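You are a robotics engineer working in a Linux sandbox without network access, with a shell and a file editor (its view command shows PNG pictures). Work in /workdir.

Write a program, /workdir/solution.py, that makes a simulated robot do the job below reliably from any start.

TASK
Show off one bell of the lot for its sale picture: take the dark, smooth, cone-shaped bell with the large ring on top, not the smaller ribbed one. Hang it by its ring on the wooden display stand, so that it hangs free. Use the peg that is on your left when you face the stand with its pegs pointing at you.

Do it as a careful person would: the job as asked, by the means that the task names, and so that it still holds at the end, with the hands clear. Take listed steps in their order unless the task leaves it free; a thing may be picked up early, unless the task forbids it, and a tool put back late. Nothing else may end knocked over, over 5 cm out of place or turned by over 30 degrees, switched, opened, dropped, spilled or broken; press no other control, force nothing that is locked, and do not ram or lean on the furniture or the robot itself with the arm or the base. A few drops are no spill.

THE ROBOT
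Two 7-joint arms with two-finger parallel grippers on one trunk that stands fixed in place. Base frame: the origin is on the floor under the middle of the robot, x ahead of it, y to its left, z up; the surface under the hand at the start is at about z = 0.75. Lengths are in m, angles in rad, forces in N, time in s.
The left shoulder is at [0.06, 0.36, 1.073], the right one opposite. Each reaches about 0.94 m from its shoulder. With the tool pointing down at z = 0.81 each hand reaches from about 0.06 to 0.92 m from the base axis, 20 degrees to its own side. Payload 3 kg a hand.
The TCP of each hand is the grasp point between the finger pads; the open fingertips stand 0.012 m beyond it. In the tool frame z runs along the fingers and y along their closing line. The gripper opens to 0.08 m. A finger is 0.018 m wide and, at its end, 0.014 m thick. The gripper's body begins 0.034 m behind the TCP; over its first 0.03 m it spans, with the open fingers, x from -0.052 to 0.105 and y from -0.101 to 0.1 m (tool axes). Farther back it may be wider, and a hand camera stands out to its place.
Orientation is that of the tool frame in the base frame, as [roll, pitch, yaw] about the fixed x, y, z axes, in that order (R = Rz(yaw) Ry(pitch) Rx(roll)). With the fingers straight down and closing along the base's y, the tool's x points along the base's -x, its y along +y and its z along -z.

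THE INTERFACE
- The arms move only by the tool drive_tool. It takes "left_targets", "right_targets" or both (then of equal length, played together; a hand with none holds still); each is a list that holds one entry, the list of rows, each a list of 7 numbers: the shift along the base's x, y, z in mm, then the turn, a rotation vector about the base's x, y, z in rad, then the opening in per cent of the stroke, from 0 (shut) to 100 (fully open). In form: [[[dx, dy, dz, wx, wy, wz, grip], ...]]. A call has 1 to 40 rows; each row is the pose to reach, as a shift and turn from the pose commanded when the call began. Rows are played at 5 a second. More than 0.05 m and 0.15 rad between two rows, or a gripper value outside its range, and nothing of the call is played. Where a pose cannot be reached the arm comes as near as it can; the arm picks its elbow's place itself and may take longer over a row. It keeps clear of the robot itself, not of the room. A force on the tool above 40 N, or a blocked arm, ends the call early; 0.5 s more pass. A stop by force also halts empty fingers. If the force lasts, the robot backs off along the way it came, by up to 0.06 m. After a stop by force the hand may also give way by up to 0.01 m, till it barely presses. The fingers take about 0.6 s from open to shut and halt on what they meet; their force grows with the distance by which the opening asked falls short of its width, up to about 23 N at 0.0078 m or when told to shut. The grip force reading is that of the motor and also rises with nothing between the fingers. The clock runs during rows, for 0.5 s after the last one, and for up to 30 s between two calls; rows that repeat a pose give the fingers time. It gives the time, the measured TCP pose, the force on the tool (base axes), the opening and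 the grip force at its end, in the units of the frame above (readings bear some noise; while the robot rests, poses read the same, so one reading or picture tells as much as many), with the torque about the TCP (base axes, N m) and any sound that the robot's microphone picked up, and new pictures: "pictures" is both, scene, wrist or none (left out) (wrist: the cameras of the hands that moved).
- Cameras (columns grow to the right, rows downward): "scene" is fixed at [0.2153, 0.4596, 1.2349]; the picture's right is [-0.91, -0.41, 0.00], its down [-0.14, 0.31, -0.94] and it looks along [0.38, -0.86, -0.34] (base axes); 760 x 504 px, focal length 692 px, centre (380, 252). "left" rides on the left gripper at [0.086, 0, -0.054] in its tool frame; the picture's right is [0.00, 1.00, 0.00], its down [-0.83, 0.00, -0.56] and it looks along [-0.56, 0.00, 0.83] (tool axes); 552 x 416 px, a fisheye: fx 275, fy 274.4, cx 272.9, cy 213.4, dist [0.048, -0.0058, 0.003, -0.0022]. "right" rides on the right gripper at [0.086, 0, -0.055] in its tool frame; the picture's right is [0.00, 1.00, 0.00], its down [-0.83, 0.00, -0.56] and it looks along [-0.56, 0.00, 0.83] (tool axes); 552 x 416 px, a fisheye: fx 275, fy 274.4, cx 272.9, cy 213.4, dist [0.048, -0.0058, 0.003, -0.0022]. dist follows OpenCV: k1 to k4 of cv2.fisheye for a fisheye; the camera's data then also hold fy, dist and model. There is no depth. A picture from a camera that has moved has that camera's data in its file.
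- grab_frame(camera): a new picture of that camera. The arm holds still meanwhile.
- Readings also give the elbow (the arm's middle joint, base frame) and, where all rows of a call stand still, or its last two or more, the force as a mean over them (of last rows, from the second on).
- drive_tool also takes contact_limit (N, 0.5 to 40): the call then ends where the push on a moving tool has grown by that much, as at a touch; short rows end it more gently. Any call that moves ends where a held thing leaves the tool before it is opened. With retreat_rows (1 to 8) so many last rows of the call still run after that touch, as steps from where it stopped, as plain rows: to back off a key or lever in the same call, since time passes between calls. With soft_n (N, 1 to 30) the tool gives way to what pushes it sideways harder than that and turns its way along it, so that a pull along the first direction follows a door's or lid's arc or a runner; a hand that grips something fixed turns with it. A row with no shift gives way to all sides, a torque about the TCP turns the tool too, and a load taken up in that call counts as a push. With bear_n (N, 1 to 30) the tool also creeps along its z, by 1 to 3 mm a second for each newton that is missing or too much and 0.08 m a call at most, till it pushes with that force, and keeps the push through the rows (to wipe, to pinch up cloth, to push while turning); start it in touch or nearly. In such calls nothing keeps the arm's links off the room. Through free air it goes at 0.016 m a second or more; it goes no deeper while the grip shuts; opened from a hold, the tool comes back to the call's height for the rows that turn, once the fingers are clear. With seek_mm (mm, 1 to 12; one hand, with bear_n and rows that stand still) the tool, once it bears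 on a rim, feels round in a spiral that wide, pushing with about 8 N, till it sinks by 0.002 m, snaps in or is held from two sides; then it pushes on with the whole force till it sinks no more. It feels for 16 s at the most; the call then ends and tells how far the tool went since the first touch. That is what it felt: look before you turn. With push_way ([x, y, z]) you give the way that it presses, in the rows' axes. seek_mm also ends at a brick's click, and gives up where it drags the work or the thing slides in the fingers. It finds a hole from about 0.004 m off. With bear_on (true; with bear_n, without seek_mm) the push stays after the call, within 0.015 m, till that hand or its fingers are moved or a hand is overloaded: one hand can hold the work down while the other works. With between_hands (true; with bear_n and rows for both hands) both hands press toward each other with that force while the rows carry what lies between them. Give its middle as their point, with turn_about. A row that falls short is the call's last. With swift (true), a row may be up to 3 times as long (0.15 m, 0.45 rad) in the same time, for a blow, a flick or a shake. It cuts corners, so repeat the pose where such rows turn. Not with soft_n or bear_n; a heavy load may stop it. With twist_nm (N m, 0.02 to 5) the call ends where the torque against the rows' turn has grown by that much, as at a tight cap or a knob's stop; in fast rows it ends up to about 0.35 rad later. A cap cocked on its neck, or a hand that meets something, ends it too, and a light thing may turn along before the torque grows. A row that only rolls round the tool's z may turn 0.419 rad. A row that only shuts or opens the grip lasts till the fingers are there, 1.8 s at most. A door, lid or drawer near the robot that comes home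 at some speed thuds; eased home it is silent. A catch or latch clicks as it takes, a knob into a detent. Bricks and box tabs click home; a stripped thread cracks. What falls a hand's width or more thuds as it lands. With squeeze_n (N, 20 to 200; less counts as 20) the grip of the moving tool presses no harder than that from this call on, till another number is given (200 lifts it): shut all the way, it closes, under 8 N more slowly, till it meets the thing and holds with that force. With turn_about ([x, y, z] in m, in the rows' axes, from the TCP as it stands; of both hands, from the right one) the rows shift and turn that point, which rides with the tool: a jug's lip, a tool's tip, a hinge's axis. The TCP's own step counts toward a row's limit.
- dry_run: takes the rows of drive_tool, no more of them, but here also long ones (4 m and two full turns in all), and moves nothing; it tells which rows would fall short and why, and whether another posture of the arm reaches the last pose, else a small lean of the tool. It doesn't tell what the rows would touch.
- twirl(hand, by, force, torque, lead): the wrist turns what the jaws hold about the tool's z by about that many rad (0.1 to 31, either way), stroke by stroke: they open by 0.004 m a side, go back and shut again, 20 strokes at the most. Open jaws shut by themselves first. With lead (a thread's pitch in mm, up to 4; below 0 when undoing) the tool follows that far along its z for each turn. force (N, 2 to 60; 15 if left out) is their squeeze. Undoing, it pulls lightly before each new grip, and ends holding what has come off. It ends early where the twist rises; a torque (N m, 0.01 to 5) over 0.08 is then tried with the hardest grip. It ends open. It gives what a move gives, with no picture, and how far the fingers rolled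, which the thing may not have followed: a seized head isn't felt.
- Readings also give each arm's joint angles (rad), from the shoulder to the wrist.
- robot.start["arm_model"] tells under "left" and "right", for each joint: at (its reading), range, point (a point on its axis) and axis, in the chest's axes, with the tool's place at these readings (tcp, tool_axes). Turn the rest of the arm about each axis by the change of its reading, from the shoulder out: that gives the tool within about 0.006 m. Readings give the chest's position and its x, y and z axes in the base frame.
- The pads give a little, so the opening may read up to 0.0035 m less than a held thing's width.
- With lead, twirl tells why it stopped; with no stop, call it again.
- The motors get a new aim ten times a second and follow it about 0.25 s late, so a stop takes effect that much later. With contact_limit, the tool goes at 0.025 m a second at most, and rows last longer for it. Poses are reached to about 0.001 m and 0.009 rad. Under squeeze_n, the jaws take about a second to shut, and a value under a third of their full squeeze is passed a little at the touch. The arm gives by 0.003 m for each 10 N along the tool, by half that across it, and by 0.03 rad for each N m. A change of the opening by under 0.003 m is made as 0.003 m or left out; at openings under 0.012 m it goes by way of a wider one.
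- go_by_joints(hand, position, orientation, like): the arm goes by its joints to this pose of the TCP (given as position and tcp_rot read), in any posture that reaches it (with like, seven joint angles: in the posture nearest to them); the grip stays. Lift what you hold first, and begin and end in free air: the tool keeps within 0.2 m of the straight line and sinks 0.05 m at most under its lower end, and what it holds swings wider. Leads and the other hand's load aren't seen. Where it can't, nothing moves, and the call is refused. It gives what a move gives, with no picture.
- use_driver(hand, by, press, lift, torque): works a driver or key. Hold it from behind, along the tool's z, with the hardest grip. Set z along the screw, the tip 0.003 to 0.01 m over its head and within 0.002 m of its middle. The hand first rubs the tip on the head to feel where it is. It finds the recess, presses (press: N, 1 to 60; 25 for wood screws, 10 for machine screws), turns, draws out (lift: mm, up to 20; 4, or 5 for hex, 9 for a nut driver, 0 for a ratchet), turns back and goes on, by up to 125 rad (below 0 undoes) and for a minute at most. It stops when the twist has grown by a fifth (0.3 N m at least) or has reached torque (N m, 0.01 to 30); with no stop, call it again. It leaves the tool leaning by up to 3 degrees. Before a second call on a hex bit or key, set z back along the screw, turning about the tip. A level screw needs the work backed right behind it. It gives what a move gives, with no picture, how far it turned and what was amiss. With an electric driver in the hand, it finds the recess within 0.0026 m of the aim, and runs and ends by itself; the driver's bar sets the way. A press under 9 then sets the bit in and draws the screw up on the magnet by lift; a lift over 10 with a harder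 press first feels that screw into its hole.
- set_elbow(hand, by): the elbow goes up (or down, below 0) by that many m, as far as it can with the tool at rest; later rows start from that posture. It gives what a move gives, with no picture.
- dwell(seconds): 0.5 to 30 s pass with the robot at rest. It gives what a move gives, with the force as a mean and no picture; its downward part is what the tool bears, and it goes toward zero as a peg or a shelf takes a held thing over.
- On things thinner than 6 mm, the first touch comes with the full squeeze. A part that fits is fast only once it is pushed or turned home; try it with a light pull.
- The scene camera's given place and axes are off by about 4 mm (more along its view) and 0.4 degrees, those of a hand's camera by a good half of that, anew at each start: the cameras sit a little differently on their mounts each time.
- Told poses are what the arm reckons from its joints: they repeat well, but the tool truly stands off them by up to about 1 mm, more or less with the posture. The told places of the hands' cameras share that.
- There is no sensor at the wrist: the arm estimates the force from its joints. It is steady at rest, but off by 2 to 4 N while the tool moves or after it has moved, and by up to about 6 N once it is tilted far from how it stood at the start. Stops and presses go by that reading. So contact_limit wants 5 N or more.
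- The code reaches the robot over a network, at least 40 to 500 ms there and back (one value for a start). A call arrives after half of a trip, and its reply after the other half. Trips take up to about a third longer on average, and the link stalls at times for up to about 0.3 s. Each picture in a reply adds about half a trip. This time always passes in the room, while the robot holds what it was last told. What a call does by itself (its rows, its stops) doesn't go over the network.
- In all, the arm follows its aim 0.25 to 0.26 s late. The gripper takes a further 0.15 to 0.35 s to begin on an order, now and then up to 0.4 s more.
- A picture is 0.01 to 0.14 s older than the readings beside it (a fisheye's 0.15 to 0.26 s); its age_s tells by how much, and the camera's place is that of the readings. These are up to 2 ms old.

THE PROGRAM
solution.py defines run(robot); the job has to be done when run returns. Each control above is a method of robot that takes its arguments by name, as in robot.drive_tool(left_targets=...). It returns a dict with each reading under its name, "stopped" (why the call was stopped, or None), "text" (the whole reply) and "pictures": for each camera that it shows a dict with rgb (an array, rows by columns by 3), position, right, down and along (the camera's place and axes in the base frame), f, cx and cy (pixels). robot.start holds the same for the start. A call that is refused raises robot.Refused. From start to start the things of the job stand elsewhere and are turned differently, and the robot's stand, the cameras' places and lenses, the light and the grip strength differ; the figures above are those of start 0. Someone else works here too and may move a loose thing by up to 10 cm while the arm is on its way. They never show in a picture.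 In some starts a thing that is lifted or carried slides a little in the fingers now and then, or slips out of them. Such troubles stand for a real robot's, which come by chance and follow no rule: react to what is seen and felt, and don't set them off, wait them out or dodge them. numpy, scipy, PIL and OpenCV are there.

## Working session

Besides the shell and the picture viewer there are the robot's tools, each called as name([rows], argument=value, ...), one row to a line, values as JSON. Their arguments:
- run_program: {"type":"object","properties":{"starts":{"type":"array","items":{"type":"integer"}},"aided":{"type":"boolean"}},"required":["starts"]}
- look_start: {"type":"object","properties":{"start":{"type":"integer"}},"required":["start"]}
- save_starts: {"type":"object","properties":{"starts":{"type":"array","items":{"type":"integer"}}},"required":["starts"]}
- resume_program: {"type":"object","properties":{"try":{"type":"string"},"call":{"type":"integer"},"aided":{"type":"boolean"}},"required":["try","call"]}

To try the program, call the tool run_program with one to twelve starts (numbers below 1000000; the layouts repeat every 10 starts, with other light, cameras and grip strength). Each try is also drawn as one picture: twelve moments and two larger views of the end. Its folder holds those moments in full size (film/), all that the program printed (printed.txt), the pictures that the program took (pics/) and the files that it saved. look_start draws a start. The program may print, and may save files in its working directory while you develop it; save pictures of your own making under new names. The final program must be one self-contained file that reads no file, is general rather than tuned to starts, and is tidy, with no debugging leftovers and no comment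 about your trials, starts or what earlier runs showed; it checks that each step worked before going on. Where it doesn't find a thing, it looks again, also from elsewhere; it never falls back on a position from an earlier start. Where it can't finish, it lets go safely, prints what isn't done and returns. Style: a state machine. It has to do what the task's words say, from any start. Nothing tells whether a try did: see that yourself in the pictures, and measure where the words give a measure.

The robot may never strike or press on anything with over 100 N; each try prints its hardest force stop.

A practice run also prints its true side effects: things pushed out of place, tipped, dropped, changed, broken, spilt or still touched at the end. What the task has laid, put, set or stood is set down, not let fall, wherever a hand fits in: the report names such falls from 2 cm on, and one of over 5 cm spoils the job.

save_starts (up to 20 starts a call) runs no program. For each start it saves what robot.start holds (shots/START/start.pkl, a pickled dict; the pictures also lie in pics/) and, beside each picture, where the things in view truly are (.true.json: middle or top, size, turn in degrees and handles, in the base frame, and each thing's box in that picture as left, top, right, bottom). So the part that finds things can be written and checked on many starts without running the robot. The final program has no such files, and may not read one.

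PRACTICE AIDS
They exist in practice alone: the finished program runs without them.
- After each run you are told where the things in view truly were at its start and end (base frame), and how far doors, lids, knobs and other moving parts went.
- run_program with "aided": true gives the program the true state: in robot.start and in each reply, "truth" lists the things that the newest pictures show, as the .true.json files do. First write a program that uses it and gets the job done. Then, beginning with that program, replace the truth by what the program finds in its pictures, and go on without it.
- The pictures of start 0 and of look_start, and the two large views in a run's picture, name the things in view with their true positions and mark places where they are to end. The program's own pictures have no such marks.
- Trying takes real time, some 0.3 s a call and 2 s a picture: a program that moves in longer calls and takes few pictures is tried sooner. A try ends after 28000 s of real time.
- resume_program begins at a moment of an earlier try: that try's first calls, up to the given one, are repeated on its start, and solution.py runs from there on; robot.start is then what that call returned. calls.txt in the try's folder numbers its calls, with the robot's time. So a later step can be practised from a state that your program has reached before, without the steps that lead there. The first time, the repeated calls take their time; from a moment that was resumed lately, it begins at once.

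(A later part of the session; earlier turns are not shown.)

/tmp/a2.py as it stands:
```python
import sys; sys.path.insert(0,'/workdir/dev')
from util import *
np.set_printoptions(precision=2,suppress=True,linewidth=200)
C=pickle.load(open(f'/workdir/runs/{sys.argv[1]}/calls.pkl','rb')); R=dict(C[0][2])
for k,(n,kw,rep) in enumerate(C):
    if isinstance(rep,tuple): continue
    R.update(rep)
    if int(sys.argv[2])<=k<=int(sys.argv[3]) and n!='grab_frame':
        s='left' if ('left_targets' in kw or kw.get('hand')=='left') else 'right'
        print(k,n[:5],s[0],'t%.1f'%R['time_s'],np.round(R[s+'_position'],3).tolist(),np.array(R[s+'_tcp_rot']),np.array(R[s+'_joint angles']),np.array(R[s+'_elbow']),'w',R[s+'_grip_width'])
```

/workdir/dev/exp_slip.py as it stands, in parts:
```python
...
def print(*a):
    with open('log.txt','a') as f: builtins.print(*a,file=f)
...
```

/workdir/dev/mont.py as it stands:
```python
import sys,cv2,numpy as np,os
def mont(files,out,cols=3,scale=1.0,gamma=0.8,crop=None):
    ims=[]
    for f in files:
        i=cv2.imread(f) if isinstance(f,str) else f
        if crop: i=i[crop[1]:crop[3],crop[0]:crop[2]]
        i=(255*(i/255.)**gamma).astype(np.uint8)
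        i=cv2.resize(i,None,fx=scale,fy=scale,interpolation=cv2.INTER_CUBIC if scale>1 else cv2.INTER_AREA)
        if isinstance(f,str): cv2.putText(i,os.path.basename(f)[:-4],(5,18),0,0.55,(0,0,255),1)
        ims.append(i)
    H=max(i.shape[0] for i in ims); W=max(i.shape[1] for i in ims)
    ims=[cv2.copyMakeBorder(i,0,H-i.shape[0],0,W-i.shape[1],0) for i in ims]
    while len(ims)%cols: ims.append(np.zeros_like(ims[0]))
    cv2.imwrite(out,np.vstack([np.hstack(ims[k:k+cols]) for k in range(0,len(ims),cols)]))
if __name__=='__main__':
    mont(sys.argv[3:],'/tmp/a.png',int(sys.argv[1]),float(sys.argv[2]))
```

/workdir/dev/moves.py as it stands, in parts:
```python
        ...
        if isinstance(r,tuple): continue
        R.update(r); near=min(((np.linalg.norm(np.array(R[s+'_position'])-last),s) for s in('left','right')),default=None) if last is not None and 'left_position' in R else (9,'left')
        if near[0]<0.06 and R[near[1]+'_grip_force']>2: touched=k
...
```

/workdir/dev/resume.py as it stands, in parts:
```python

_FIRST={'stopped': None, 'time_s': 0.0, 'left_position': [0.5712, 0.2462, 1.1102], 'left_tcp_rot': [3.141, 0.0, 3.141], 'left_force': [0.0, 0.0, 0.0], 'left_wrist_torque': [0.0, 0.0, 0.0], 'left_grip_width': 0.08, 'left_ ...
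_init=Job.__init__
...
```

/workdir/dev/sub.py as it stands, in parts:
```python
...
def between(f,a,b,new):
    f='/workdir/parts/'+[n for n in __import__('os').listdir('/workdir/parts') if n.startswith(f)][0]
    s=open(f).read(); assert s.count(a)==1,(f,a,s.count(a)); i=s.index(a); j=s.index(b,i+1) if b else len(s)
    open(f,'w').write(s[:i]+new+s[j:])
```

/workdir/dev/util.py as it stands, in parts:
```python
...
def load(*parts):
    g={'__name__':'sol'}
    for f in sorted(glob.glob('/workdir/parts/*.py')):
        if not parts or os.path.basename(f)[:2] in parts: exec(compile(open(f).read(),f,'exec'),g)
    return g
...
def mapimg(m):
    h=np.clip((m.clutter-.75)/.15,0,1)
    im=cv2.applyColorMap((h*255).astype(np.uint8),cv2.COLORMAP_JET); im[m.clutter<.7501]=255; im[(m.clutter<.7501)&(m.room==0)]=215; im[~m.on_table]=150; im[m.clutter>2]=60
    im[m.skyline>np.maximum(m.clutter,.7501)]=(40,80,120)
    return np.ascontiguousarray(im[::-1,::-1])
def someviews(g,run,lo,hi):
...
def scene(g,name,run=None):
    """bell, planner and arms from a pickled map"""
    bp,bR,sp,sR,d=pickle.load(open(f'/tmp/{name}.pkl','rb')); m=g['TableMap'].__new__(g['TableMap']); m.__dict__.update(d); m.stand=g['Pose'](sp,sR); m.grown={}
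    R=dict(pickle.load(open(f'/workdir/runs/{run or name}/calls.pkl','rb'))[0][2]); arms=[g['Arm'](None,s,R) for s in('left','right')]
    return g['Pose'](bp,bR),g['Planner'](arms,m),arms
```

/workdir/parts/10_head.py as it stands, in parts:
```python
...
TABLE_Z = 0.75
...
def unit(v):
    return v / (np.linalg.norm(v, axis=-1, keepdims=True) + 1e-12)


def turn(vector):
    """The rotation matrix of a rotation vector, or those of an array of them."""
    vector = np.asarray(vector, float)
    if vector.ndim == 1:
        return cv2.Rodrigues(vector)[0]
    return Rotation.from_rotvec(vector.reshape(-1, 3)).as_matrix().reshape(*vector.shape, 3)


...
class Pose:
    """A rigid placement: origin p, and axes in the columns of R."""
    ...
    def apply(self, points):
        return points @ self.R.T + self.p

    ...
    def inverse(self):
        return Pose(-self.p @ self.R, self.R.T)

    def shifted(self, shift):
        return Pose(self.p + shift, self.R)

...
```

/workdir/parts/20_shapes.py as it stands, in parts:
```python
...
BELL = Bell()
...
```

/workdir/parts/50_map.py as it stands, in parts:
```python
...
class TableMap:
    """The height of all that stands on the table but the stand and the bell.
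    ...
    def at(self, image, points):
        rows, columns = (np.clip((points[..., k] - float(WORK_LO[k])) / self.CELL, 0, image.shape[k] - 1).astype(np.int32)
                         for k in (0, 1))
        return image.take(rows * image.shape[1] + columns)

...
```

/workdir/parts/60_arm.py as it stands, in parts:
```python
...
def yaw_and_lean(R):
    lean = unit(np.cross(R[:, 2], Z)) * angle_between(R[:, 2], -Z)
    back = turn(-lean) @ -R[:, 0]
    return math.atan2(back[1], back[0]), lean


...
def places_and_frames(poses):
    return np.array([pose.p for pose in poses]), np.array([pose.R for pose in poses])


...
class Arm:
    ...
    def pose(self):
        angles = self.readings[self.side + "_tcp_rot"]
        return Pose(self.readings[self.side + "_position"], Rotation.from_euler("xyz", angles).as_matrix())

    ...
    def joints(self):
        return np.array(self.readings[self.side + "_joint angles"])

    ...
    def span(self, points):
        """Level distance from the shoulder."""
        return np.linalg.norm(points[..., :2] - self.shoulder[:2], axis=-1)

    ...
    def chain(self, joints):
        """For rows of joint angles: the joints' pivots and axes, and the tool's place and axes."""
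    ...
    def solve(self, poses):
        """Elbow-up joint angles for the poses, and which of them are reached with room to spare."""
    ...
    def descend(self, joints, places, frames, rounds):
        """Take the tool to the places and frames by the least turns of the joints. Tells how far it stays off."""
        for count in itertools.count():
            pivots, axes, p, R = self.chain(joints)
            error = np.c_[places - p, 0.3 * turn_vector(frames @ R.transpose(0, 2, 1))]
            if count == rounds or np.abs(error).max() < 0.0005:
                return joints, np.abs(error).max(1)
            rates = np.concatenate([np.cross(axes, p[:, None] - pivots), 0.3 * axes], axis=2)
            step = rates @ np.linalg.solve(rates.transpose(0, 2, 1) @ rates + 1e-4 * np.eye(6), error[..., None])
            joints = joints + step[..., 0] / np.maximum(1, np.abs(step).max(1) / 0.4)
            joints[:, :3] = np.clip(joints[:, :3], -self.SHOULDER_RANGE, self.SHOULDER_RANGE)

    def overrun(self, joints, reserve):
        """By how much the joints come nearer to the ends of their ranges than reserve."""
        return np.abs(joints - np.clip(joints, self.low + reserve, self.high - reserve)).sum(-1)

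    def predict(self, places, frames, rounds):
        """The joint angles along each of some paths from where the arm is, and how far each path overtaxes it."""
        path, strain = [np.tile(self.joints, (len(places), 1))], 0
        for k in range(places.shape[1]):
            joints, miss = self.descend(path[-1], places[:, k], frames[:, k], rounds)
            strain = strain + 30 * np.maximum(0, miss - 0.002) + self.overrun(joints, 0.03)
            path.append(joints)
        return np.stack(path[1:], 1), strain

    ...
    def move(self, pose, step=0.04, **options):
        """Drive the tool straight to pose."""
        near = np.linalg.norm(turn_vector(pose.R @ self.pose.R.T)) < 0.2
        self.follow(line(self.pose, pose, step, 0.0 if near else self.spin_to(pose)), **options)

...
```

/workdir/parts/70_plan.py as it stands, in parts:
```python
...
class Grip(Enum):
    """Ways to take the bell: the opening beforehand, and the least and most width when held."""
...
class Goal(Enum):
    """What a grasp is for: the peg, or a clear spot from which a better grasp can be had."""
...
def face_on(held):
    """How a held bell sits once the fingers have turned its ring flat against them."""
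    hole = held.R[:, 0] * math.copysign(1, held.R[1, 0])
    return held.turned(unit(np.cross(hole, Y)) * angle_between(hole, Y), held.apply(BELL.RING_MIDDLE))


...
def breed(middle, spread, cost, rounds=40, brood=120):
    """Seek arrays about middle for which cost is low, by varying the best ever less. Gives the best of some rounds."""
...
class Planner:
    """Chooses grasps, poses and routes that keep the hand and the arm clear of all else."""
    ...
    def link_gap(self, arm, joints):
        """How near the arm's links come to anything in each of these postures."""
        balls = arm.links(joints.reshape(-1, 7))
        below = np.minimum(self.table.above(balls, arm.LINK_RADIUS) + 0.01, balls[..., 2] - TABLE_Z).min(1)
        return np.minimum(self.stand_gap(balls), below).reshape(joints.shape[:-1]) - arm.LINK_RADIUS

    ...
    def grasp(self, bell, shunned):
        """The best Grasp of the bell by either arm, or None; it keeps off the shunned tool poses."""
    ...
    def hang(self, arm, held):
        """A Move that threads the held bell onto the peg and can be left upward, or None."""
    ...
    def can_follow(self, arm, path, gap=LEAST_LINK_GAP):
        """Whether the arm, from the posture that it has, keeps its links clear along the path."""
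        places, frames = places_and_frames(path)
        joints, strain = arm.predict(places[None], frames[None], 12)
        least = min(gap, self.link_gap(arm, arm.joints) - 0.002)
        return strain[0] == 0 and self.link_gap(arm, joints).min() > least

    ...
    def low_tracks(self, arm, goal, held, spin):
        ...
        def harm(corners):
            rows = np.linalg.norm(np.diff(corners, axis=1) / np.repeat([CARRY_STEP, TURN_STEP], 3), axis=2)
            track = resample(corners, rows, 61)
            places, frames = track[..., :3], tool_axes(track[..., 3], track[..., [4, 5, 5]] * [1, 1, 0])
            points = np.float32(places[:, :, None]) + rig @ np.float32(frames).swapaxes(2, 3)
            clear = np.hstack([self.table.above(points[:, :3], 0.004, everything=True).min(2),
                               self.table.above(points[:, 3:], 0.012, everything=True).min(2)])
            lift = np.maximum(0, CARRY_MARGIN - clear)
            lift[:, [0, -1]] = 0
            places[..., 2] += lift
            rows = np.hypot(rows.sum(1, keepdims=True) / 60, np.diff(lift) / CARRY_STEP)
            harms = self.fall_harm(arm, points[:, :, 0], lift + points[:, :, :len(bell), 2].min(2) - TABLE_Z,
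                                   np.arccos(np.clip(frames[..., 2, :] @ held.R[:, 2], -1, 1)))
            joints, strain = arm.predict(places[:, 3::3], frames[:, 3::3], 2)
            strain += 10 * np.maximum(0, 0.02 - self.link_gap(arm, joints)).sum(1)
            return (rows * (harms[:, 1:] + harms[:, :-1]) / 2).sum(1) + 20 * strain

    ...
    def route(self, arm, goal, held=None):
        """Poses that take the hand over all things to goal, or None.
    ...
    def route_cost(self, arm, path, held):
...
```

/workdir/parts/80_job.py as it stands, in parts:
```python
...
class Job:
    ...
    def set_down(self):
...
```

```bash
cd /workdir; cat dev/mkmap.py; cat dev/util.py | head -70; python /tmp/a2.py 025_start41 66 80 | cut -c1-220
```

```text
"""mkmap.py RUN lo hi name: pickle the map of those calls, without the true bell"""
import sys; sys.path.insert(0,'/workdir/dev')
from util import *
g=load(); run,lo,hi,name=sys.argv[1],int(sys.argv[2]),int(sys.argv[3]),sys.argv[4]
arms,V,T,stand=someviews(g,run,lo,hi); t=T['ring top bell']
bell=g['Pose']([*t['centre'][:2],0.75],g['turn'](np.radians(t['yaw'])*g['Z']))
m=g['TableMap'](V[-30:],stand,bell); d=dict(m.__dict__); d.pop('stand'); d.pop('grown')
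pickle.dump((bell.p,bell.R,stand.p,stand.R,d),open(f'/tmp/{name}.pkl','wb'))
im=mapimg(m); cv2.imwrite(f'/tmp/{name}.png',im); print(name,len(V),bell.p,t['yaw'])
import sys,json,glob,re,os
sys.path.insert(0,'/workdir/dev'); 
import numpy as np, cv2
from mont import mont
def load(*parts):
    g={'__name__':'sol'}
    for f in sorted(glob.glob('/workdir/parts/*.py')):
        if not parts or os.path.basename(f)[:2] in parts: exec(compile(open(f).read(),f,'exec'),g)
    return g
def loadpic(path):
    path=re.sub(r'\.(png|json)$','',path)
    d=json.load(open(path+'.json')); d['rgb']=cv2.imread(path+'.png')[:,:,::-1].copy(); return d
def mkview(g,path,mount=None,width=0.08):
    d=loadpic(path); mount=np.zeros(6) if mount is None else mount
    if 'scene' in path: return g['View'](d,mount)
    A=np.array([d['right'],d['down'],d['along']]).T
    s=0.563;c=0.8264
    At=np.array([[0,1,0],[-c,0,-s],[-s,0,c]]).T
    R=A@At.T; u,_,vt=np.linalg.svd(R); R=u@vt
    tool=g['Pose'](np.array(d['position'])-R@[0.086,0,-0.054],R)
    return g['View'](d,mount,tool,width)
def draw(g,v,items,centre=None,r=None,size=400,gamma=0.7):
    """items: (shape,pose)"""
    pts=[]
    for sh,po in items:
        p,n,pa=sh.outline(po.local(v.camera.p),0.0008); pts.append(v.project(po.apply(p)))
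    if centre is None:
        a=np.vstack(pts); centre=(a.min(0)+a.max(0))/2; r=r or max(a.max(0)-a.min(0))/2*1.4+4
    k=size/2/r; M=np.array([[k,0,size/2-k*centre[0]],[0,k,size/2-k*centre[1]]])
    im=(np.clip(v.rgb[:,:,::-1]*.85,0,1)**gamma*255).astype(np.uint8); im[~v.usable]=im[~v.usable]*.6+np.array([90,0,0])
    im=cv2.warpAffine(im,M,(size,size),flags=cv2.INTER_CUBIC)
    for P in pts:
        for u in P@M[:,:2].T+M[:,2]: cv2.circle(im,(int(u[0]*16),int(u[1]*16)),14,(0,255,0),-1,cv2.LINE_AA,4)
    return im
import pickle
def calls(run):
    """recorded calls of a run, with rgb put back"""
    C=pickle.load(open(f'/workdir/runs/{run}/calls.pkl','rb'))
    files=[f for f in sorted(glob.glob(f'/workdir/runs/{run}/pics/*.png'),key=lambda f:int(os.path.basename(f).split('_')[0]))]
    first=[f for f in files if os.path.basename(f).startswith('000_')]; rest=[f for f in files if f not in first]
    for k,(name,kw,rep) in enumerate(C):
        if isinstance(rep,tuple): continue
        for cam,p in rep['pictures'].items():
            if k==0: f=[f for f in first if cam in f][0]
            else: f=rest.pop(0); assert cam in f,(f,cam)
            p['file']=f
    return C
def runviews(g,run):
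    C=calls(run); R=dict(C[0][2]); arms={s:g['Arm'](None,s,R) for s in('left','right')}; V=[]; T={}
    for k,(name,kw,rep) in enumerate(C):
        if isinstance(rep,tuple): continue
        for t in rep.get('truth',[]) or []: T[t['name']]=t
        if name=='grab_frame':
            a=arms.get(kw['camera'])
            if a is None: continue
            p=rep['pictures'][a.side]; p['rgb']=cv2.imread(p['file'])[:,:,::-1].copy()
            v=g['View'](p,a.mount,a.pose,a.width); v.side=a.side; v.call=k; v.file=p['file']; v.truth=dict(T); V.append(v)
        elif name!='dry_run': R.update(rep)
    return arms,V,T
def mapimg(m):
    h=np.clip((m.clutter-.75)/.15,0,1)
    im=cv2.applyColorMap((h*255).astype(np.uint8),cv2.COLORMAP_JET); im[m.clutter<.7501]=255; im[(m.clutter<.7501)&(m.room==0)]=215; im[~m.on_table]=150; im[m.clutter>2]=60
    im[m.skyline>np.maximum(m.clutter,.7501)]=(40,80,120)
    return np.ascontiguousarray(im[::-1,::-1])
def someviews(g,run,lo,hi):
    C=calls(run); R=dict(C[0][2]); arms={s:g['Arm'](None,s,R) for s in('left','right')}; V=[]; T={}
    L=open(f'/workdir/runs/{run}/log.txt').read()
    for m in re.finditer(r'calibrate (\w+) .*mount \[(.*)\]',L): arms[m[1]].mount[:]=np.array(m[2].split(),float)/1000
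    for k,(name,kw,rep) in enumerate(C[:hi+1]):
        if isinstance(rep,tuple): continue
67 drive l t152.0 [0.922, 0.125, 0.866] [ 2.94 -0.63 -0.21] [ 0.12  1.26  0.27  0.83 -0.02  0.44 -3.29] [0.38 0.3  1.09] w 0.0264
68 drive l t153.1 [0.923, 0.125, 0.867] [ 2.94 -0.64 -0.21] [ 0.12  1.25  0.27  0.85 -0.02  0.43 -3.28] [0.38 0.3  1.09] w 0.0264
70 drive l t155.7 [0.919, 0.119, 0.827] [ 2.94 -0.64 -0.22] [ 0.13  1.35  0.28  0.77 -0.03  0.41 -3.3 ] [0.38 0.29 1.06] w 0.0264
72 drive l t157.4 [0.918, 0.118, 0.81] [ 2.94 -0.63 -0.21] [ 0.15  1.42  0.28  0.69 -0.03  0.43 -3.29] [0.38 0.29 1.04] w 0.0264
74 drive l t158.9 [0.918, 0.114, 0.797] [ 2.95 -0.64 -0.22] [ 0.16  1.48  0.28  0.61 -0.04  0.44 -3.29] [0.37 0.28 1.02] w 0.0264
76 drive l t161.7 [0.918, 0.114, 0.797] [ 2.95 -0.64 -0.22] [ 0.16  1.48  0.28  0.61 -0.04  0.44 -3.29] [0.37 0.28 1.02] w 0.0134
78 drive l t169.7 [0.878, 0.173, 0.914] [ 2.91 -0.6  -0.16] [-0.    0.92  0.3   1.35  0.07  0.31 -3.33] [0.36 0.34 1.2 ] w 0.0124
79 dwell r t171.3 [0.36, -0.449, 1.12] [-3.14  0.   -3.14] [-0.09 -0.8  -0.16  2.64 -0.12  1.3  -0.17] [-0.11 -0.36  1.35] w 0.0801
80 drive l t173.5 [0.878, 0.172, 0.914] [ 2.91 -0.6  -0.16] [-0.    0.92  0.3   1.34  0.07  0.32 -3.33] [0.36 0.34 1.2 ] w 0.0224
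```

View /workdir/runs/025_start41/film.png

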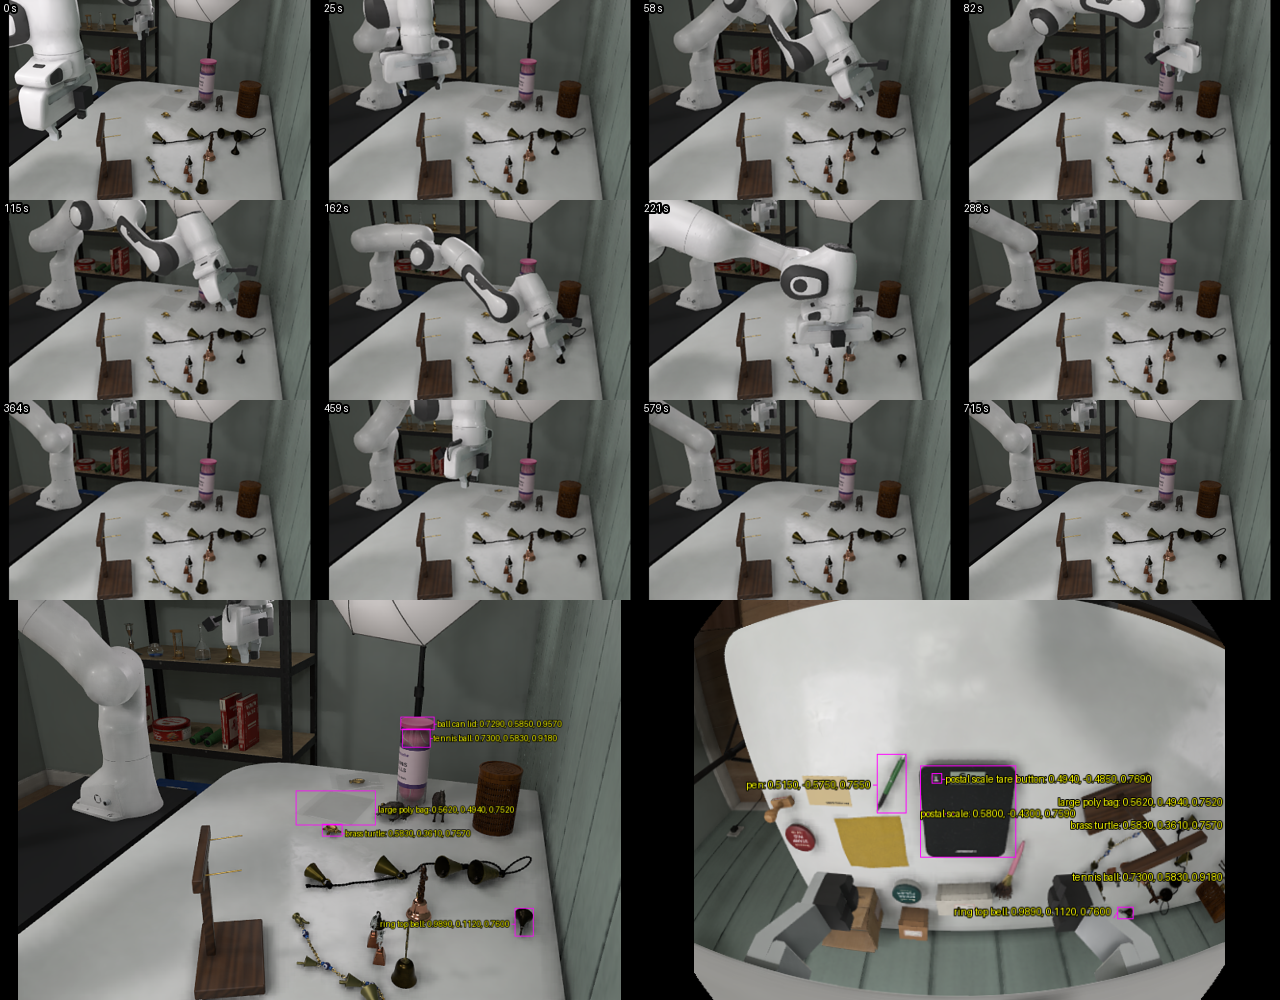

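```bash
cd /workdir; sed -n 70,90p dev/util.py; cat > /tmp/r1.py <<'E'
import sys; sys.path.insert(0,'/workdir/dev')
from util import *
np.set_printoptions(precision=3,suppress=True,linewidth=200)
g=load(); globals().update({k:v for k,v in g.items() if not k.startswith('__')})
arms,V,T,stand=someviews(g,'025_start41',1,77)
arm=arms['left']; print(arm.low,arm.high,arm.joints,arm.pose.p)
t=T['ring top bell']; bell=Pose([*t['centre'][:2],0.75],turn(np.radians(t['yaw']+90)*Z))
m=TableMap([v for v in V if v.call<67][-30:],stand,bell); cv2.imwrite('/tmp/m.png',cv2.resize(mapimg(m),None,fx=2,fy=2,interpolation=0))
P=Planner(list(arms.values()),m); arm.opening=0.0121
held=arm.pose.inverse()@bell
mv=P.set_down(arm,held,Grip.RING_FACES,arm.pose,Goal.STAND); print(mv.cost,mv.tool.p,yaw_and_lean(mv.tool.R),yaw_and_lean(arm.pose.R))
goal=mv.tool.shifted(0.016*unit(mv.entry.p-mv.tool.p))
old=P.can_follow
def cf(arm,path,gap=0.007):
    places,frames=places_and_frames(path); j,s=arm.predict(places[None],frames[None],12); lg=P.link_gap(arm,j)[0]
    low=[int(1000*((p@held).apply(BELL.points)[:,2].min()-.75)) for p in path]
    r=old(arm,path,gap); print(r,'strain %.3f gap %.3f@%d'%(s[0],lg.min(),lg.argmin()),'over',np.round(arm.overrun(j[0],.03),2).max(),'j5min %.2f j3min %.2f j6 %.2f..%.2f'%(j[0,:,5].min(),j[0,:,3].min(),j[0,:,6].min(),j[0,:,6].max()),low); return r
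P.can_follow=cf
P.route(arm,goal,held)
E
python /tmp/r1.py | cut -c1-230 | head -60
```

```text
        if isinstance(rep,tuple): continue
        for t in rep.get('truth',[]) or []: T[t['name']]=t
        if name=='grab_frame':
            if k<lo: continue
            a=arms.get(kw['camera']); p=rep['pictures'][a.side]; p['rgb']=cv2.imread(p['file'])[:,:,::-1].copy()
            v=g['View'](p,a.mount,a.pose,a.width); v.side=a.side; v.call=k; v.file=p['file']; v.truth=dict(T); V.append(v)
        elif name!='dry_run': R.update(rep)
    m=re.findall(r'calibrate \w+ stand \[(.*?)\]',L)[0]; st=T['display stand']
    stand=g['Pose'](np.array(m.split(),float)/1000,g['turn'](np.radians(st['yaw'])*g['Z']))
    return arms,V,T,stand
def scene(g,name,run=None):
    """bell, planner and arms from a pickled map"""
    bp,bR,sp,sR,d=pickle.load(open(f'/tmp/{name}.pkl','rb')); m=g['TableMap'].__new__(g['TableMap']); m.__dict__.update(d); m.stand=g['Pose'](sp,sR); m.grown={}
    R=dict(pickle.load(open(f'/workdir/runs/{run or name}/calls.pkl','rb'))[0][2]); arms=[g['Arm'](None,s,R) for s in('left','right')]
    return g['Pose'](bp,bR),g['Planner'](arms,m),arms
[-2.862 -1.728 -2.862  0.47  -2.862 -0.576 -3.648] [2.862 1.728 2.862 3.037 2.862 3.124 2.077] [ 0.164  1.477  0.279  0.614 -0.035  0.436 -3.293] [0.918 0.115 0.797]
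0.272187245581969 [0.424 0.158 0.798] (-2.898886997183882, array([-0.009, -0.664,  0.   ])) (2.8606995343974058, array([-0.34 , -0.571,  0.   ]))
False strain 0.010 gap 0.082@0 over 0.01 j5min -0.45 j3min 0.72 j6 -3.63..-2.92 [16, 29, 34, 28, 17, 18, 22, 15, 8, 8, 8, 8, 9, 15, 21, 26, 21, 16, 11, 7, 7, 7, 7, 7, 8, 8, 9, 10, 12, 15, 16]
False strain 0.010 gap 0.082@0 over 0.01 j5min -0.45 j3min 0.72 j6 -3.63..-2.92 [16, 29, 34, 28, 17, 18, 22, 15, 8, 8, 8, 8, 9, 15, 21, 26, 21, 16, 11, 7, 7, 7, 7, 7, 8, 8, 9, 10, 12, 15, 16]
True strain 0.000 gap 0.082@0 over 0.0 j5min -0.45 j3min 0.73 j6 -3.60..-2.88 [17, 29, 31, 27, 8, 8, 32, 36, 20, 8, 8, 8, 8, 10, 14, 19, 24, 30, 25, 20, 15, 11, 7, 7, 7, 8, 8, 8, 8, 10, 10, 12, 13, 15, 16]
```

```bash
cd /workdir; cat dev/mc.py; cat dev/trace.py | head -60; ls /tmp/*.pkl
```

```text
"""mc.py layouts... : grasp coverage for displaced bells"""
import sys,time; sys.path.insert(0,'/workdir/dev')
from util import *
g=load(); globals().update({k:v for k,v in g.items() if not k.startswith('__')})
HOME={1:((0.902,0.158),83,'019_start21'),3:((0.843,0.142),69,'019_start23'),4:((0.895,0.129),-90,'019_start24'),5:((0.867,-0.264),-130,'019_start25'),7:((0.843,0.061),98,'019_start17')}
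N=int(os.environ.get('N',30)); only=os.environ.get('ONLY')
for L in map(int,sys.argv[1:]):
    home,yaw,run=HOME[L]; _,P,arms=scene(g,f'L{L}',run); rng=np.random.default_rng(L); k=0; free=ndimage.distance_transform_edt(P.table.skyline<0.7501)*0.004
    while k<N:
        d,a=rng.uniform(.05,.1),rng.uniform(0,2*np.pi); y=yaw+90+rng.uniform(-8,8); p=np.array([home[0]+d*np.cos(a),home[1]+d*np.sin(a),.75])
        if P.table.at(free,p)<0.018: continue
        k+=1; span=min(a.span(p) for a in arms)
        if only and f'{L}.{k}' not in only.split(): continue
        t=time.time(); G=P.grasp(Pose(p,turn(np.radians(y)*Z)),[])
        s='None' if G is None else '%s %s cost %.1f lean %.0f yaw %.0f roll %.0f'%(G.grip.name,G.goal.name,G.cost,lean_of(G.move.tool),np.degrees(wrap(yaw_and_lean(G.move.tool.R)[0]-G.arm.bearing(p))),np.degrees(np.arcsin(G.move.tool.R[2,1])))
        print(f'{L}.{k} {p[0]:.3f} {p[1]:.3f} span {span:.3f} {s} ({time.time()-t:.0f}s)',flush=True)


# ===== dev trace =====
def _d(p): return '%s tilt %.0f'%(np.round(p.p*1000,1),math.degrees(angle_between(p.R[:,2],Z)))
def _tr():
    t=REC.truth.get('ring top bell'); return '' if not t else 'TRUE %s y%.0f t%s'%(t['centre'],t['yaw'],t.get('tilt'))
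def _wrap(cls,name,after):
    f=getattr(cls,name) if isinstance(cls,type) else cls[name]
    def w(*a,**k):
        t0=_time.process_time()
        try: r=f(*a,**k)
        except Exception as e:
            log('[%d] %s raised %s: %s'%(REC.n,name,type(e).__name__,e)); raise
        m=after(r,*a,**k)
        if m: log('[%d] %s %s (%.1fs)'%(REC.n,name,m,_time.process_time()-t0))
        return r
    if isinstance(cls,type): setattr(cls,name,w)
    else: cls[name]=w
for _n in 'survey search plan take carry thread release verify set_down recover'.split():
    _wrap(Job,_n,lambda r,s: '==> %s t=%.0f %s w=%.4f %s'%(r.name,s.arm.readings['time_s'],s.arm.side,s.arm.width,_tr()))
_wrap(Job,'setback',lambda r,s,t,st: t)
_wrap(Job,'finish',lambda r,s,d: 'DONE' if d else 'NOT DONE '+s.trouble)
_wrap(Job,'calibrate',lambda r,s: '%s stand %s mount %s'%(s.arm.side,_d(s.stand),np.round(s.arm.mount*1000,1)))
_wrap(Job,'inspect',lambda r,s,sp: 'spot %s -> '%np.round(sp[:2],3)+('None' if r is None else _d(r)))
_wrap(Arm,'untwist',lambda r,s: s.side)
_wrap(globals(),'propped_bell_at',lambda r,*a: '%.2f %s'%(bell_score(r),_d(r.pose)))
def _g(r,s,bell,sh=()):
    if not r: return 'None'
    t=r.move.tool; u=-t.R[2]
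    return '%s %s %s cost %.2f pick %.2f pitch %.0f roll %.0f yaw %.0f in %s'%(r.arm.side,r.grip.name,r.goal.name,r.cost,r.move.cost,np.degrees(np.arctan2(u[0],u[2])),np.degrees(np.arcsin(u[1])),np.degrees(yaw_and_lean(t.R)[0]),np.round(r.move.entry.p-t.p,2))
_wrap(Planner,'grasp',_g)
def _h(r,s):
    h=s.held; m=s.peg_miss(s.arm.pose@h)
    return 'good=%s ring %s rim %s axis %s hole %s w %.4f'%(r[1],np.round(h.apply(BELL.RING_MIDDLE)*1000,1),np.round(h.apply(BELL.RIM_MIDDLE)*1000,1),np.round(h.R[:,2],2),np.round(h.R[:,0],2),s.arm.width)+(' peg %.1f %s'%(m[0]*1000,np.round(m[1]*1000,1)) if np.linalg.norm(m[1])<.02 else '')
_wrap(Job,'check_hold',_h)
_wrap(Job,'stand_in',lambda r,s,v: 'None' if r is None else ('' if np.linalg.norm(r.apply(STAND.PEG_TIP)-s.stand.apply(STAND.PEG_TIP))<.0007 else 'peg moved %s'%np.round((r.apply(STAND.PEG_TIP)-s.stand.apply(STAND.PEG_TIP))*1000,1)))
_wrap(Job,'hanging_bell',lambda r,s,v: '' if r is None else '%.2f %s depth %.1f miss %s'%(held_score(r),np.round(r.support,2),s.peg_miss(r.pose)[0]*1000,np.round(s.peg_miss(r.pose)[1]*1000,1)))

def _r(r,s,arm,goal,held=None):
    if held is None: return '' if r else 'None'
    if not r: return 'None (held)'
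    return 'held: %d rows, bell low mm %s'%(len(r),' '.join('%.0f'%(((p@held).apply(BELL.points[::23])[:,2].min()-TABLE_Z)*1000) for p in r[::2]))
_wrap(Planner,'route',_r)
def _p(s,rows,**o):
    try: return _play(s,rows,**o)
    except Dropped:
        log('  dropped near',np.round(s.pose.p,3),'w',s.width); raise
_play=Arm.play; Arm.play=_p
/tmp/015_start6_49.pkl
/tmp/017_start11.pkl
/tmp/017_start11_48.pkl
/tmp/017_start12_49.pkl
/tmp/017_start13.pkl
/tmp/017_start14_128.pkl
/tmp/017_start3_53.pkl
/tmp/017_start3_96.pkl
/tmp/L1.pkl
/tmp/L3.pkl
/tmp/L4.pkl
/tmp/L5.pkl
/tmp/L7.pkl
```

```bash
cd /workdir; cat > dev/mc2.py <<'E'
"""mc2.py layouts... : carry routes for displaced bells (grasps cached)"""
import sys,time; sys.path.insert(0,'/workdir/dev')
from util import *
g=load(); globals().update({k:v for k,v in g.items() if not k.startswith('__')})
HOME={1:((0.902,0.158),83,'019_start21'),3:((0.843,0.142),69,'019_start23'),4:((0.895,0.129),-90,'019_start24'),5:((0.867,-0.264),-130,'019_start25'),7:((0.843,0.061),98,'019_start17')}
N=int(os.environ.get('N',10)); only=os.environ.get('ONLY'); tot=[]
for L in map(int,sys.argv[1:]):
    home,yaw,run=HOME[L]; _,P,arms=scene(g,f'L{L}',run); rng=np.random.default_rng(L); k=0; free=ndimage.distance_transform_edt(P.table.skyline<0.7501)*0.004
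    while k<N:
        d,a=rng.uniform(.05,.1)*(k>0),rng.uniform(0,2*np.pi); y=yaw+90+rng.uniform(-8,8); p=np.array([home[0]+d*np.cos(a),home[1]+d*np.sin(a),.75])
        if k and P.table.at(free,p)<0.018: continue
        k+=1; span=min(a.span(p) for a in arms)
        if only and f'{L}.{k}' not in only.split(): continue
        bell=Pose(p,turn(np.radians(y)*Z)); f=f'/tmp/G{L}_{k}.pk'
        if not os.path.exists(f):
            G=P.grasp(bell,[]); pickle.dump(G and (G.arm.side,G.grip.name,G.goal.name,G.move.tool.p,G.move.tool.R),open(f,'wb'))
        G=pickle.load(open(f,'rb'))
        if G is None: print(f'{L}.{k} span {span:.3f} None'); continue
        arm=[a for a in arms if a.side==G[0]][0]; grip,goal,tool=Grip[G[1]],Goal[G[2]],Pose(G[3],G[4])
        j=arm.solve([tool])[0][0]; arm.readings[arm.side+'_position']=tool.p; arm.readings[arm.side+'_tcp_rot']=Rotation.from_matrix(tool.R).as_euler('xyz'); arm.readings[arm.side+'_joint angles']=j; arm.opening=0.0121
        held=tool.inverse()@bell; held=face_on(held) if grip is Grip.RING_FACES else held
        t=time.time()
        if goal is Goal.HANG: to=P.hang(arm,held).entry
        else:
            mv=P.set_down(arm,held,grip,tool,goal); to=mv.tool.shifted(0.016*unit(mv.entry.p-mv.tool.p))
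        r=P.route(arm,to,held)
        if r is None: print(f'{L}.{k} span {span:.3f} {goal.name} NO ROUTE'); continue
        c=P.route_cost(arm,[tool]+r,held); tot.append(c)
        print(f'{L}.{k} span {span:.3f} {goal.name[0]} j6 {j[6]:.1f}>{arm.solve([to])[0][0,6]:.1f} harm {c:.1f} rows {len(r)} ({time.time()-t:.0f}s)',' '.join('%.0f'%(((q@held).apply(BELL.points[::23])[:,2].min()-TABLE_Z)*1000) for q in r[::2]),flush=True)
print('mean harm %.2f'%np.mean(tot))
E
(OMP_NUM_THREADS=1 N=10 python dev/mc2.py 1 3 > /tmp/o1.txt 2>&1 & OMP_NUM_THREADS=1 N=10 python dev/mc2.py 4 7 > /tmp/o2.txt 2>&1; wait); cat /tmp/o1.txt /tmp/o2.txt | cut -c1-150
```

```text
1.1 span 0.866 H j6 -2.9>-1.6 harm 17.9 rows 32 (4s) 9 8 30 25 8 8 10 16 8 8 8 8 23 52 102 134
1.2 span 0.780 H j6 -0.2>-1.9 harm 15.7 rows 41 (4s) 8 8 11 8 8 8 8 8 8 8 8 8 8 8 8 14 57 93 113 126 154
1.3 span 0.880 S j6 1.1>1.2 harm 7.7 rows 26 (4s) 16 20 8 10 8 23 8 8 8 8 8 8 9
1.4 span 0.898 S j6 1.1>1.2 harm 8.4 rows 24 (4s) 9 22 8 8 8 21 8 8 8 8 9 15
1.5 span 0.902 S j6 -0.8>-1.5 harm 6.5 rows 24 (3s) 8 8 8 8 8 19 20 8 8 8 8 15
1.6 span 0.802 H j6 0.4>-1.6 harm 15.5 rows 44 (4s) 18 22 11 8 8 8 8 8 8 8 8 8 8 8 8 10 8 33 63 97 126 148
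1.7 span 0.879 S j6 0.3>0.1 harm 13.6 rows 47 (3s) 9 22 23 22 13 8 13 16 8 18 23 8 8 9 8 8 8 8 8 8 8 8 10 16
1.8 span 0.911 None
1.9 span 0.818 S j6 1.7>0.8 harm 2.6 rows 16 (3s) 8 8 8 8 8 8 8 8
1.10 span 0.844 H j6 0.2>-1.7 harm 20.4 rows 51 (4s) 21 19 14 23 23 8 8 8 8 8 8 8 8 8 8 8 8 8 8 8 8 8 52 96 125 154
3.1 span 0.812 S j6 -1.2>-1.9 harm 5.5 rows 17 (3s) 8 15 32 8 12 8 8 8 16
3.2 span 0.765 H j6 -0.1>1.8 harm 10.8 rows 40 (3s) 8 28 22 8 8 8 8 8 9 11 9 8 8 8 8 8 13 63 125 146
3.3 span 0.750 H j6 -0.3>1.9 harm 9.6 rows 34 (4s) 8 22 22 8 8 8 8 8 8 8 8 8 8 10 39 89 138
3.4 span 0.856 S j6 1.7>0.7 harm 6.3 rows 20 (3s) 8 9 30 16 8 8 8 13 8 15
3.5 span 0.870 S j6 1.0>0.9 harm 23.2 rows 42 (4s) 8 8 8 12 23 19 8 27 19 8 23 18 56 109 137 142 85 52 8 8 10
3.6 span 0.891 S j6 1.3>0.7 harm 7.8 rows 25 (3s) 9 8 8 26 20 8 16 8 8 8 8 8 16
3.7 span 0.776 H j6 -0.1>1.8 harm 20.5 rows 19 (4s) 8 24 87 124 151 201 206 202 201 155
3.8 span 0.889 S j6 -1.8>-2.0 harm 7.1 rows 20 (3s) 8 8 8 30 8 9 8 8 8 10
3.9 span 0.768 H j6 -3.2>1.8 harm 12.4 rows 57 (4s) 8 23 22 8 8 8 8 8 8 8 8 8 8 8 8 8 8 8 8 8 8 8 8 8 8 13 66 117 154
3.10 span 0.861 S j6 1.0>1.4 harm 9.9 rows 38 (4s) 8 14 8 31 18 8 8 8 8 8 8 8 8 8 8 8 8 8 8
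mean harm 11.65
4.1 span 0.866 H j6 -2.6>-3.3 harm 13.4 rows 32 (4s) 10 9 8 30 24 8 16 8 8 8 8 8 8 44 105 135
4.2 span 0.836 S j6 1.8>0.7 harm 5.0 rows 19 (4s) 8 12 16 28 8 8 8 8 8 16
4.3 span 0.939 None
4.4 span 0.904 S j6 -3.2>-0.9 harm 34.0 rows 36 (4s) 27 41 60 54 73 76 33 18 11 8 9 8 8 8 8 8 8 9
4.5 span 0.935 None
4.6 span 0.834 H j6 0.4>-2.8 harm 16.2 rows 52 (4s) 8 17 12 8 8 8 8 8 8 8 8 8 8 8 8 8 8 8 15 24 32 41 90 130 197 165
4.7 span 0.794 H j6 0.0>-3.0 harm 11.2 rows 52 (4s) 9 8 8 8 8 8 8 8 8 8 8 8 8 8 8 8 8 8 8 8 8 8 8 8 75 136
4.8 span 0.855 S j6 1.2>0.5 harm 5.5 rows 28 (3s) 8 8 8 8 23 20 8 8 8 8 8 8 8 11
4.9 span 0.863 H j6 0.3>-2.9 harm 14.6 rows 52 (4s) 25 25 10 8 8 8 8 8 8 8 8 8 8 8 8 8 8 8 8 8 8 10 12 38 89 139
4.10 span 0.807 H j6 -2.8>-3.0 harm 8.5 rows 28 (4s) 9 15 9 8 14 8 8 8 8 8 8 37 91 125
7.1 span 0.838 H j6 -2.5>-2.1 harm 10.6 rows 16 (3s) 8 8 8 8 11 57 102 147
7.2 span 0.875 S j6 1.7>0.6 harm 3.3 rows 14 (3s) 8 8 8 8 8 8 11
7.3 span 0.775 H j6 -2.6>-2.3 harm 9.5 rows 13 (4s) 8 8 8 8 57 113 156
7.4 span 0.812 H j6 -2.8>-2.3 harm 10.0 rows 17 (3s) 8 11 18 8 8 8 58 111 154
7.5 span 0.792 H j6 -2.8>-2.3 harm 10.0 rows 8 (3s) 8 45 96 148
7.6 span 0.799 H j6 -2.5>-2.2 harm 9.8 rows 6 (4s) 8 62 123
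7.7 span 0.840 H j6 0.3>-2.2 harm 13.8 rows 39 (4s) 8 8 9 8 8 8 8 8 8 8 8 8 8 8 8 8 54 106 123 154
7.8 span 0.901 S j6 1.6>0.2 harm 3.8 rows 15 (3s) 8 8 8 8 8 8 8 16
7.9 span 0.907 S j6 1.6>0.3 harm 4.0 rows 15 (3s) 8 8 8 8 8 8 8 16
7.10 span 0.905 S j6 1.8>0.7 harm 9.6 rows 29 (3s) 29 8 8 8 8 8 8 8 8 8 8 8 8 8 16
mean harm 10.71
```

```bash
cd /workdir; cp -r parts /tmp/parts_before_ctx; python - <<'E'
import sys; sys.path.insert(0,'/workdir/dev'); from sub import *
sub('60','''    def predict(self, places, frames, rounds):
''','''    def predict(self, places, frames, rounds, reserve):
''')
sub('60','self.overrun(joints, 0.03)\n','self.overrun(joints, reserve)\n')
sub('60','''        for count in itertools.count():
            pivots, axes, p, R = self.chain(joints)
''','''        most = np.maximum(self.SHOULDER_RANGE, np.abs(joints[:, :3]))
        for count in itertools.count():
            pivots, axes, p, R = self.chain(joints)
''')
sub('60','np.clip(joints[:, :3], -self.SHOULDER_RANGE, self.SHOULDER_RANGE)','np.clip(joints[:, :3], -most, most)')
sub('70','arm.predict(places[None], frames[None], 12)','arm.predict(places[None], frames[None], 12, 0.03)')
sub('70','arm.predict(places[:, 3::3], frames[:, 3::3], 2)','arm.predict(places[:, 3::3], frames[:, 3::3], 2, 0.08)')
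E
(OMP_NUM_THREADS=1 N=10 python dev/mc2.py 1 3 > /tmp/o1.txt 2>&1 & OMP_NUM_THREADS=1 N=10 python dev/mc2.py 4 7 > /tmp/o2.txt 2>&1; wait); cat /tmp/o1.txt /tmp/o2.txt | awk '{print $1,$7,$8,$10}' | paste - - - - ; cat /tmp/o1.txt /tmp/o2.txt | grep -E '^(3.5|3.7|4.4|mean) '
```

```text
1.1 harm 17.1 27	1.2 harm 15.7 41	1.3 harm 7.6 26	1.4 harm 8.4 24
1.5 harm 6.6 23	1.6 harm 15.5 44	1.7 harm 14.8 27	1.8   
1.9 harm 2.6 14	1.10 harm 18.7 40	3.1 harm 5.6 16	3.2 harm 10.4 33
3.3 harm 10.2 29	3.4 harm 6.3 20	3.5 harm 8.6 36	3.6 harm 7.8 25
3.7 harm 9.5 27	3.8 harm 7.1 20	3.9 harm 12.7 66	3.10 harm 21.2 36
mean   	4.1 harm 15.3 33	4.2 harm 5.0 19	4.3   
4.4 harm 35.7 42	4.5   	4.6 harm 15.0 52	4.7 harm 10.9 50
4.8 harm 5.5 28	4.9 harm 15.0 53	4.10 harm 8.5 28	7.1 harm 11.2 20
7.2 harm 3.3 14	7.3 harm 9.4 12	7.4 harm 10.2 7	7.5 harm 9.8 15
7.6 harm 9.8 6	7.7 harm 14.1 40	7.8 harm 3.9 14	7.9 harm 4.0 15
7.10 harm 9.6 29	mean   		
3.5 span 0.870 S j6 1.0>0.9 harm 8.6 rows 36 (4s) 8 8 17 11 28 19 8 8 8 8 8 8 8 8 8 8 8 11
3.7 span 0.776 H j6 -0.1>1.8 harm 9.5 rows 27 (4s) 8 23 23 9 8 8 8 8 8 8 10 41 100 155
mean harm 10.87
4.4 span 0.904 S j6 -3.2>-0.9 harm 35.7 rows 42 (4s) 32 50 51 44 68 78 13 17 12 8 8 8 8 8 8 8 8 8 8 9 10
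mean harm 10.90
```

```bash
cd /workdir; python - <<'E'
import sys; sys.path.insert(0,'/workdir/dev'); from sub import *
between('70','def breed(','class Planner','''def breed(middle, spread, cost, families=3, rounds=32, brood=110):
    """Seek arrays about middle for which cost is low, by varying the best ever less. Gives some rounds' winners."""
    chance = np.random.default_rng(0)
    for _ in range(families):
        best, costs = middle[None], cost(middle[None])
        for count, scale in enumerate(np.geomspace(1.2, 0.08, rounds), 1):
            change = chance.normal(size=(brood, *middle.shape)) * (chance.random((brood, *middle.shape)) < 0.4)
            young = best[chance.integers(len(best), size=brood)] + scale * spread * change
            best, costs = np.vstack([best, young]), np.r_[costs, cost(young)]
            order = np.argsort(costs)[:brood // 8]
            best, costs = best[order], costs[order]
            if count >= rounds / 2 and count % 4 == 0:
                yield best[0]


''')
E
(OMP_NUM_THREADS=1 N=10 python dev/mc2.py 1 3 > /tmp/o1.txt 2>&1 & OMP_NUM_THREADS=1 N=10 python dev/mc2.py 4 7 > /tmp/o2.txt 2>&1; wait); cat /tmp/o1.txt /tmp/o2.txt | awk '{print $1,$8,$10,$11}' | paste - - - - - ; cat /tmp/o1.txt /tmp/o2.txt | grep -E '^(3.5|3.7|4.4|mean) '
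```

```text
1.1 18.0 30 (9s)	1.2 14.6 38 (9s)	1.3 7.0 23 (9s)	1.4 8.2 24 (9s)	1.5 6.1 24 (9s)
1.6 17.7 41 (9s)	1.7 11.3 21 (8s)	1.8   	1.9 2.6 17 (8s)	1.10 18.5 44 (9s)
3.1 5.7 17 (9s)	3.2 10.5 33 (9s)	3.3 15.7 34 (9s)	3.4 6.2 19 (9s)	3.5 20.3 32 (9s)
3.6 7.2 21 (10s)	3.7 11.4 35 (10s)	3.8 6.8 20 (9s)	3.9 12.5 56 (9s)	3.10 20.7 33 (9s)
mean   	4.1 12.9 36 (10s)	4.2 4.5 24 (9s)	4.3   	4.4 33.1 31 (9s)
4.5   	4.6 14.6 55 (9s)	4.7 11.3 52 (9s)	4.8 6.2 24 (9s)	4.9 15.2 47 (9s)
4.10 7.9 22 (9s)	7.1 11.1 17 (9s)	7.2 3.3 14 (9s)	7.3 9.9 17 (9s)	7.4 9.6 14 (9s)
7.5 9.9 17 (9s)	7.6 9.8 6 (9s)	7.7 14.1 42 (9s)	7.8 3.8 14 (9s)	7.9 4.0 15 (9s)
7.10 8.2 26 (9s)	mean   			
3.5 span 0.870 S j6 1.0>0.9 harm 20.3 rows 32 (9s) 8 15 12 12 39 105 153 153 147 114 51 8 8 8 8 11
3.7 span 0.776 H j6 -0.1>1.8 harm 11.4 rows 35 (10s) 8 9 19 20 8 8 8 11 8 8 8 8 8 11 13 71 121 155
mean harm 11.63
4.4 span 0.904 S j6 -3.2>-0.9 harm 33.1 rows 31 (9s) 31 55 54 44 74 76 11 23 12 13 8 8 8 8 9 16
mean harm 10.53
```

```bash
cd /workdir; sed -e 's|        r=P.route(arm,to,held)|        oc=P.can_follow\n        def cf(arm,path,gap=0.007):\n            pl,fr=places_and_frames(path); jj,s=arm.predict(pl[None],fr[None],12,.03); lg=P.link_gap(arm,jj)[0]; r=oc(arm,path,gap); print("   ",r,"cost %.1f strain %.3f gap %.3f@%d/%d"%(P.route_cost(arm,[tool]+path,held),s[0],lg.min(),lg.argmin(),len(path)),np.round(arm.overrun(jj[0],.03).max(),2)); return r\n        P.can_follow=cf; ob=g["breed"]\n        def br(m,s,c):\n            W=list(ob(m,s,c)); print("   bred",np.round(c(np.array(W)),1).tolist()); return W\n        g["breed"]=br\n        r=P.route(arm,to,held); g["breed"]=ob; P.can_follow=oc|' dev/mc2.py > /tmp/mc3.py; ONLY="3.3 3.5 3.10 4.4 1.6" python /tmp/mc3.py 3 4 1 | cut -c1-150 | head -60
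```

```text
   bred [22.6, 21.8, 21.3, 20.6, 20.4, 24.0, 22.4, 21.6, 21.2, 20.8, 19.1, 14.5, 12.7, 12.0, 11.6]
    False cost 9.5 strain 0.020 gap 0.033@8/30 0.01
    False cost 9.6 strain 0.017 gap 0.031@7/30 0.02
    False cost 10.2 strain 0.017 gap 0.027@9/32 0.02
    False cost 10.3 strain 0.094 gap 0.020@7/32 0.08
    True cost 15.7 strain 0.000 gap 0.037@17/34 0.0
3.3 span 0.750 H j6 -0.3>1.9 harm 15.7 rows 34 (9s) 9 32 30 23 8 8 8 8 8 8 10 53 111 117 101 107 150
   bred [24.7, 21.8, 21.2, 20.5, 20.1, 31.8, 29.6, 26.9, 25.6, 24.6, 24.7, 22.1, 21.6, 20.5, 19.9]
    True cost 20.3 strain 0.000 gap 0.026@21/32 0.0
3.5 span 0.870 S j6 1.0>0.9 harm 20.3 rows 32 (9s) 8 15 12 12 39 105 153 153 147 114 51 8 8 8 8 11
   bred [23.1, 21.9, 21.0, 20.2, 19.6, 24.7, 23.0, 21.6, 20.6, 20.2, 24.0, 23.1, 22.0, 21.3, 20.8]
    True cost 20.7 strain 0.000 gap 0.021@22/33 0.0
3.10 span 0.861 S j6 1.0>1.4 harm 20.7 rows 33 (9s) 8 10 8 10 51 118 160 160 146 139 72 8 8 8 8 8 16
   bred [37.6, 36.0, 35.0, 33.8, 33.6, 38.9, 35.5, 33.8, 32.9, 32.6, 41.5, 37.4, 34.3, 33.4, 33.2]
    False cost 28.5 strain 0.416 gap 0.023@11/31 0.11
    False cost 28.3 strain 0.236 gap 0.020@10/30 0.01
    False cost 28.8 strain 42.774 gap -0.045@12/34 2.2
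    False cost 30.6 strain 37.682 gap -0.032@11/31 2.21
    True cost 33.1 strain 0.000 gap 0.034@12/31 0.0
4.4 span 0.904 S j6 -3.2>-0.9 harm 33.1 rows 31 (9s) 31 55 54 44 74 76 11 23 12 13 8 8 8 8 9 16
   bred [20.5, 19.5, 18.9, 18.4, 18.0, 18.6, 18.3, 18.0, 17.5, 17.5, 20.8, 19.5, 18.6, 18.3, 17.8]
    True cost 17.7 strain 0.000 gap 0.066@34/41 0.0
1.6 span 0.802 H j6 0.4>-1.6 harm 17.7 rows 41 (9s) 27 26 8 8 8 8 8 8 8 8 8 8 8 8 8 8 8 51 96 124 155
mean harm 21.51
```

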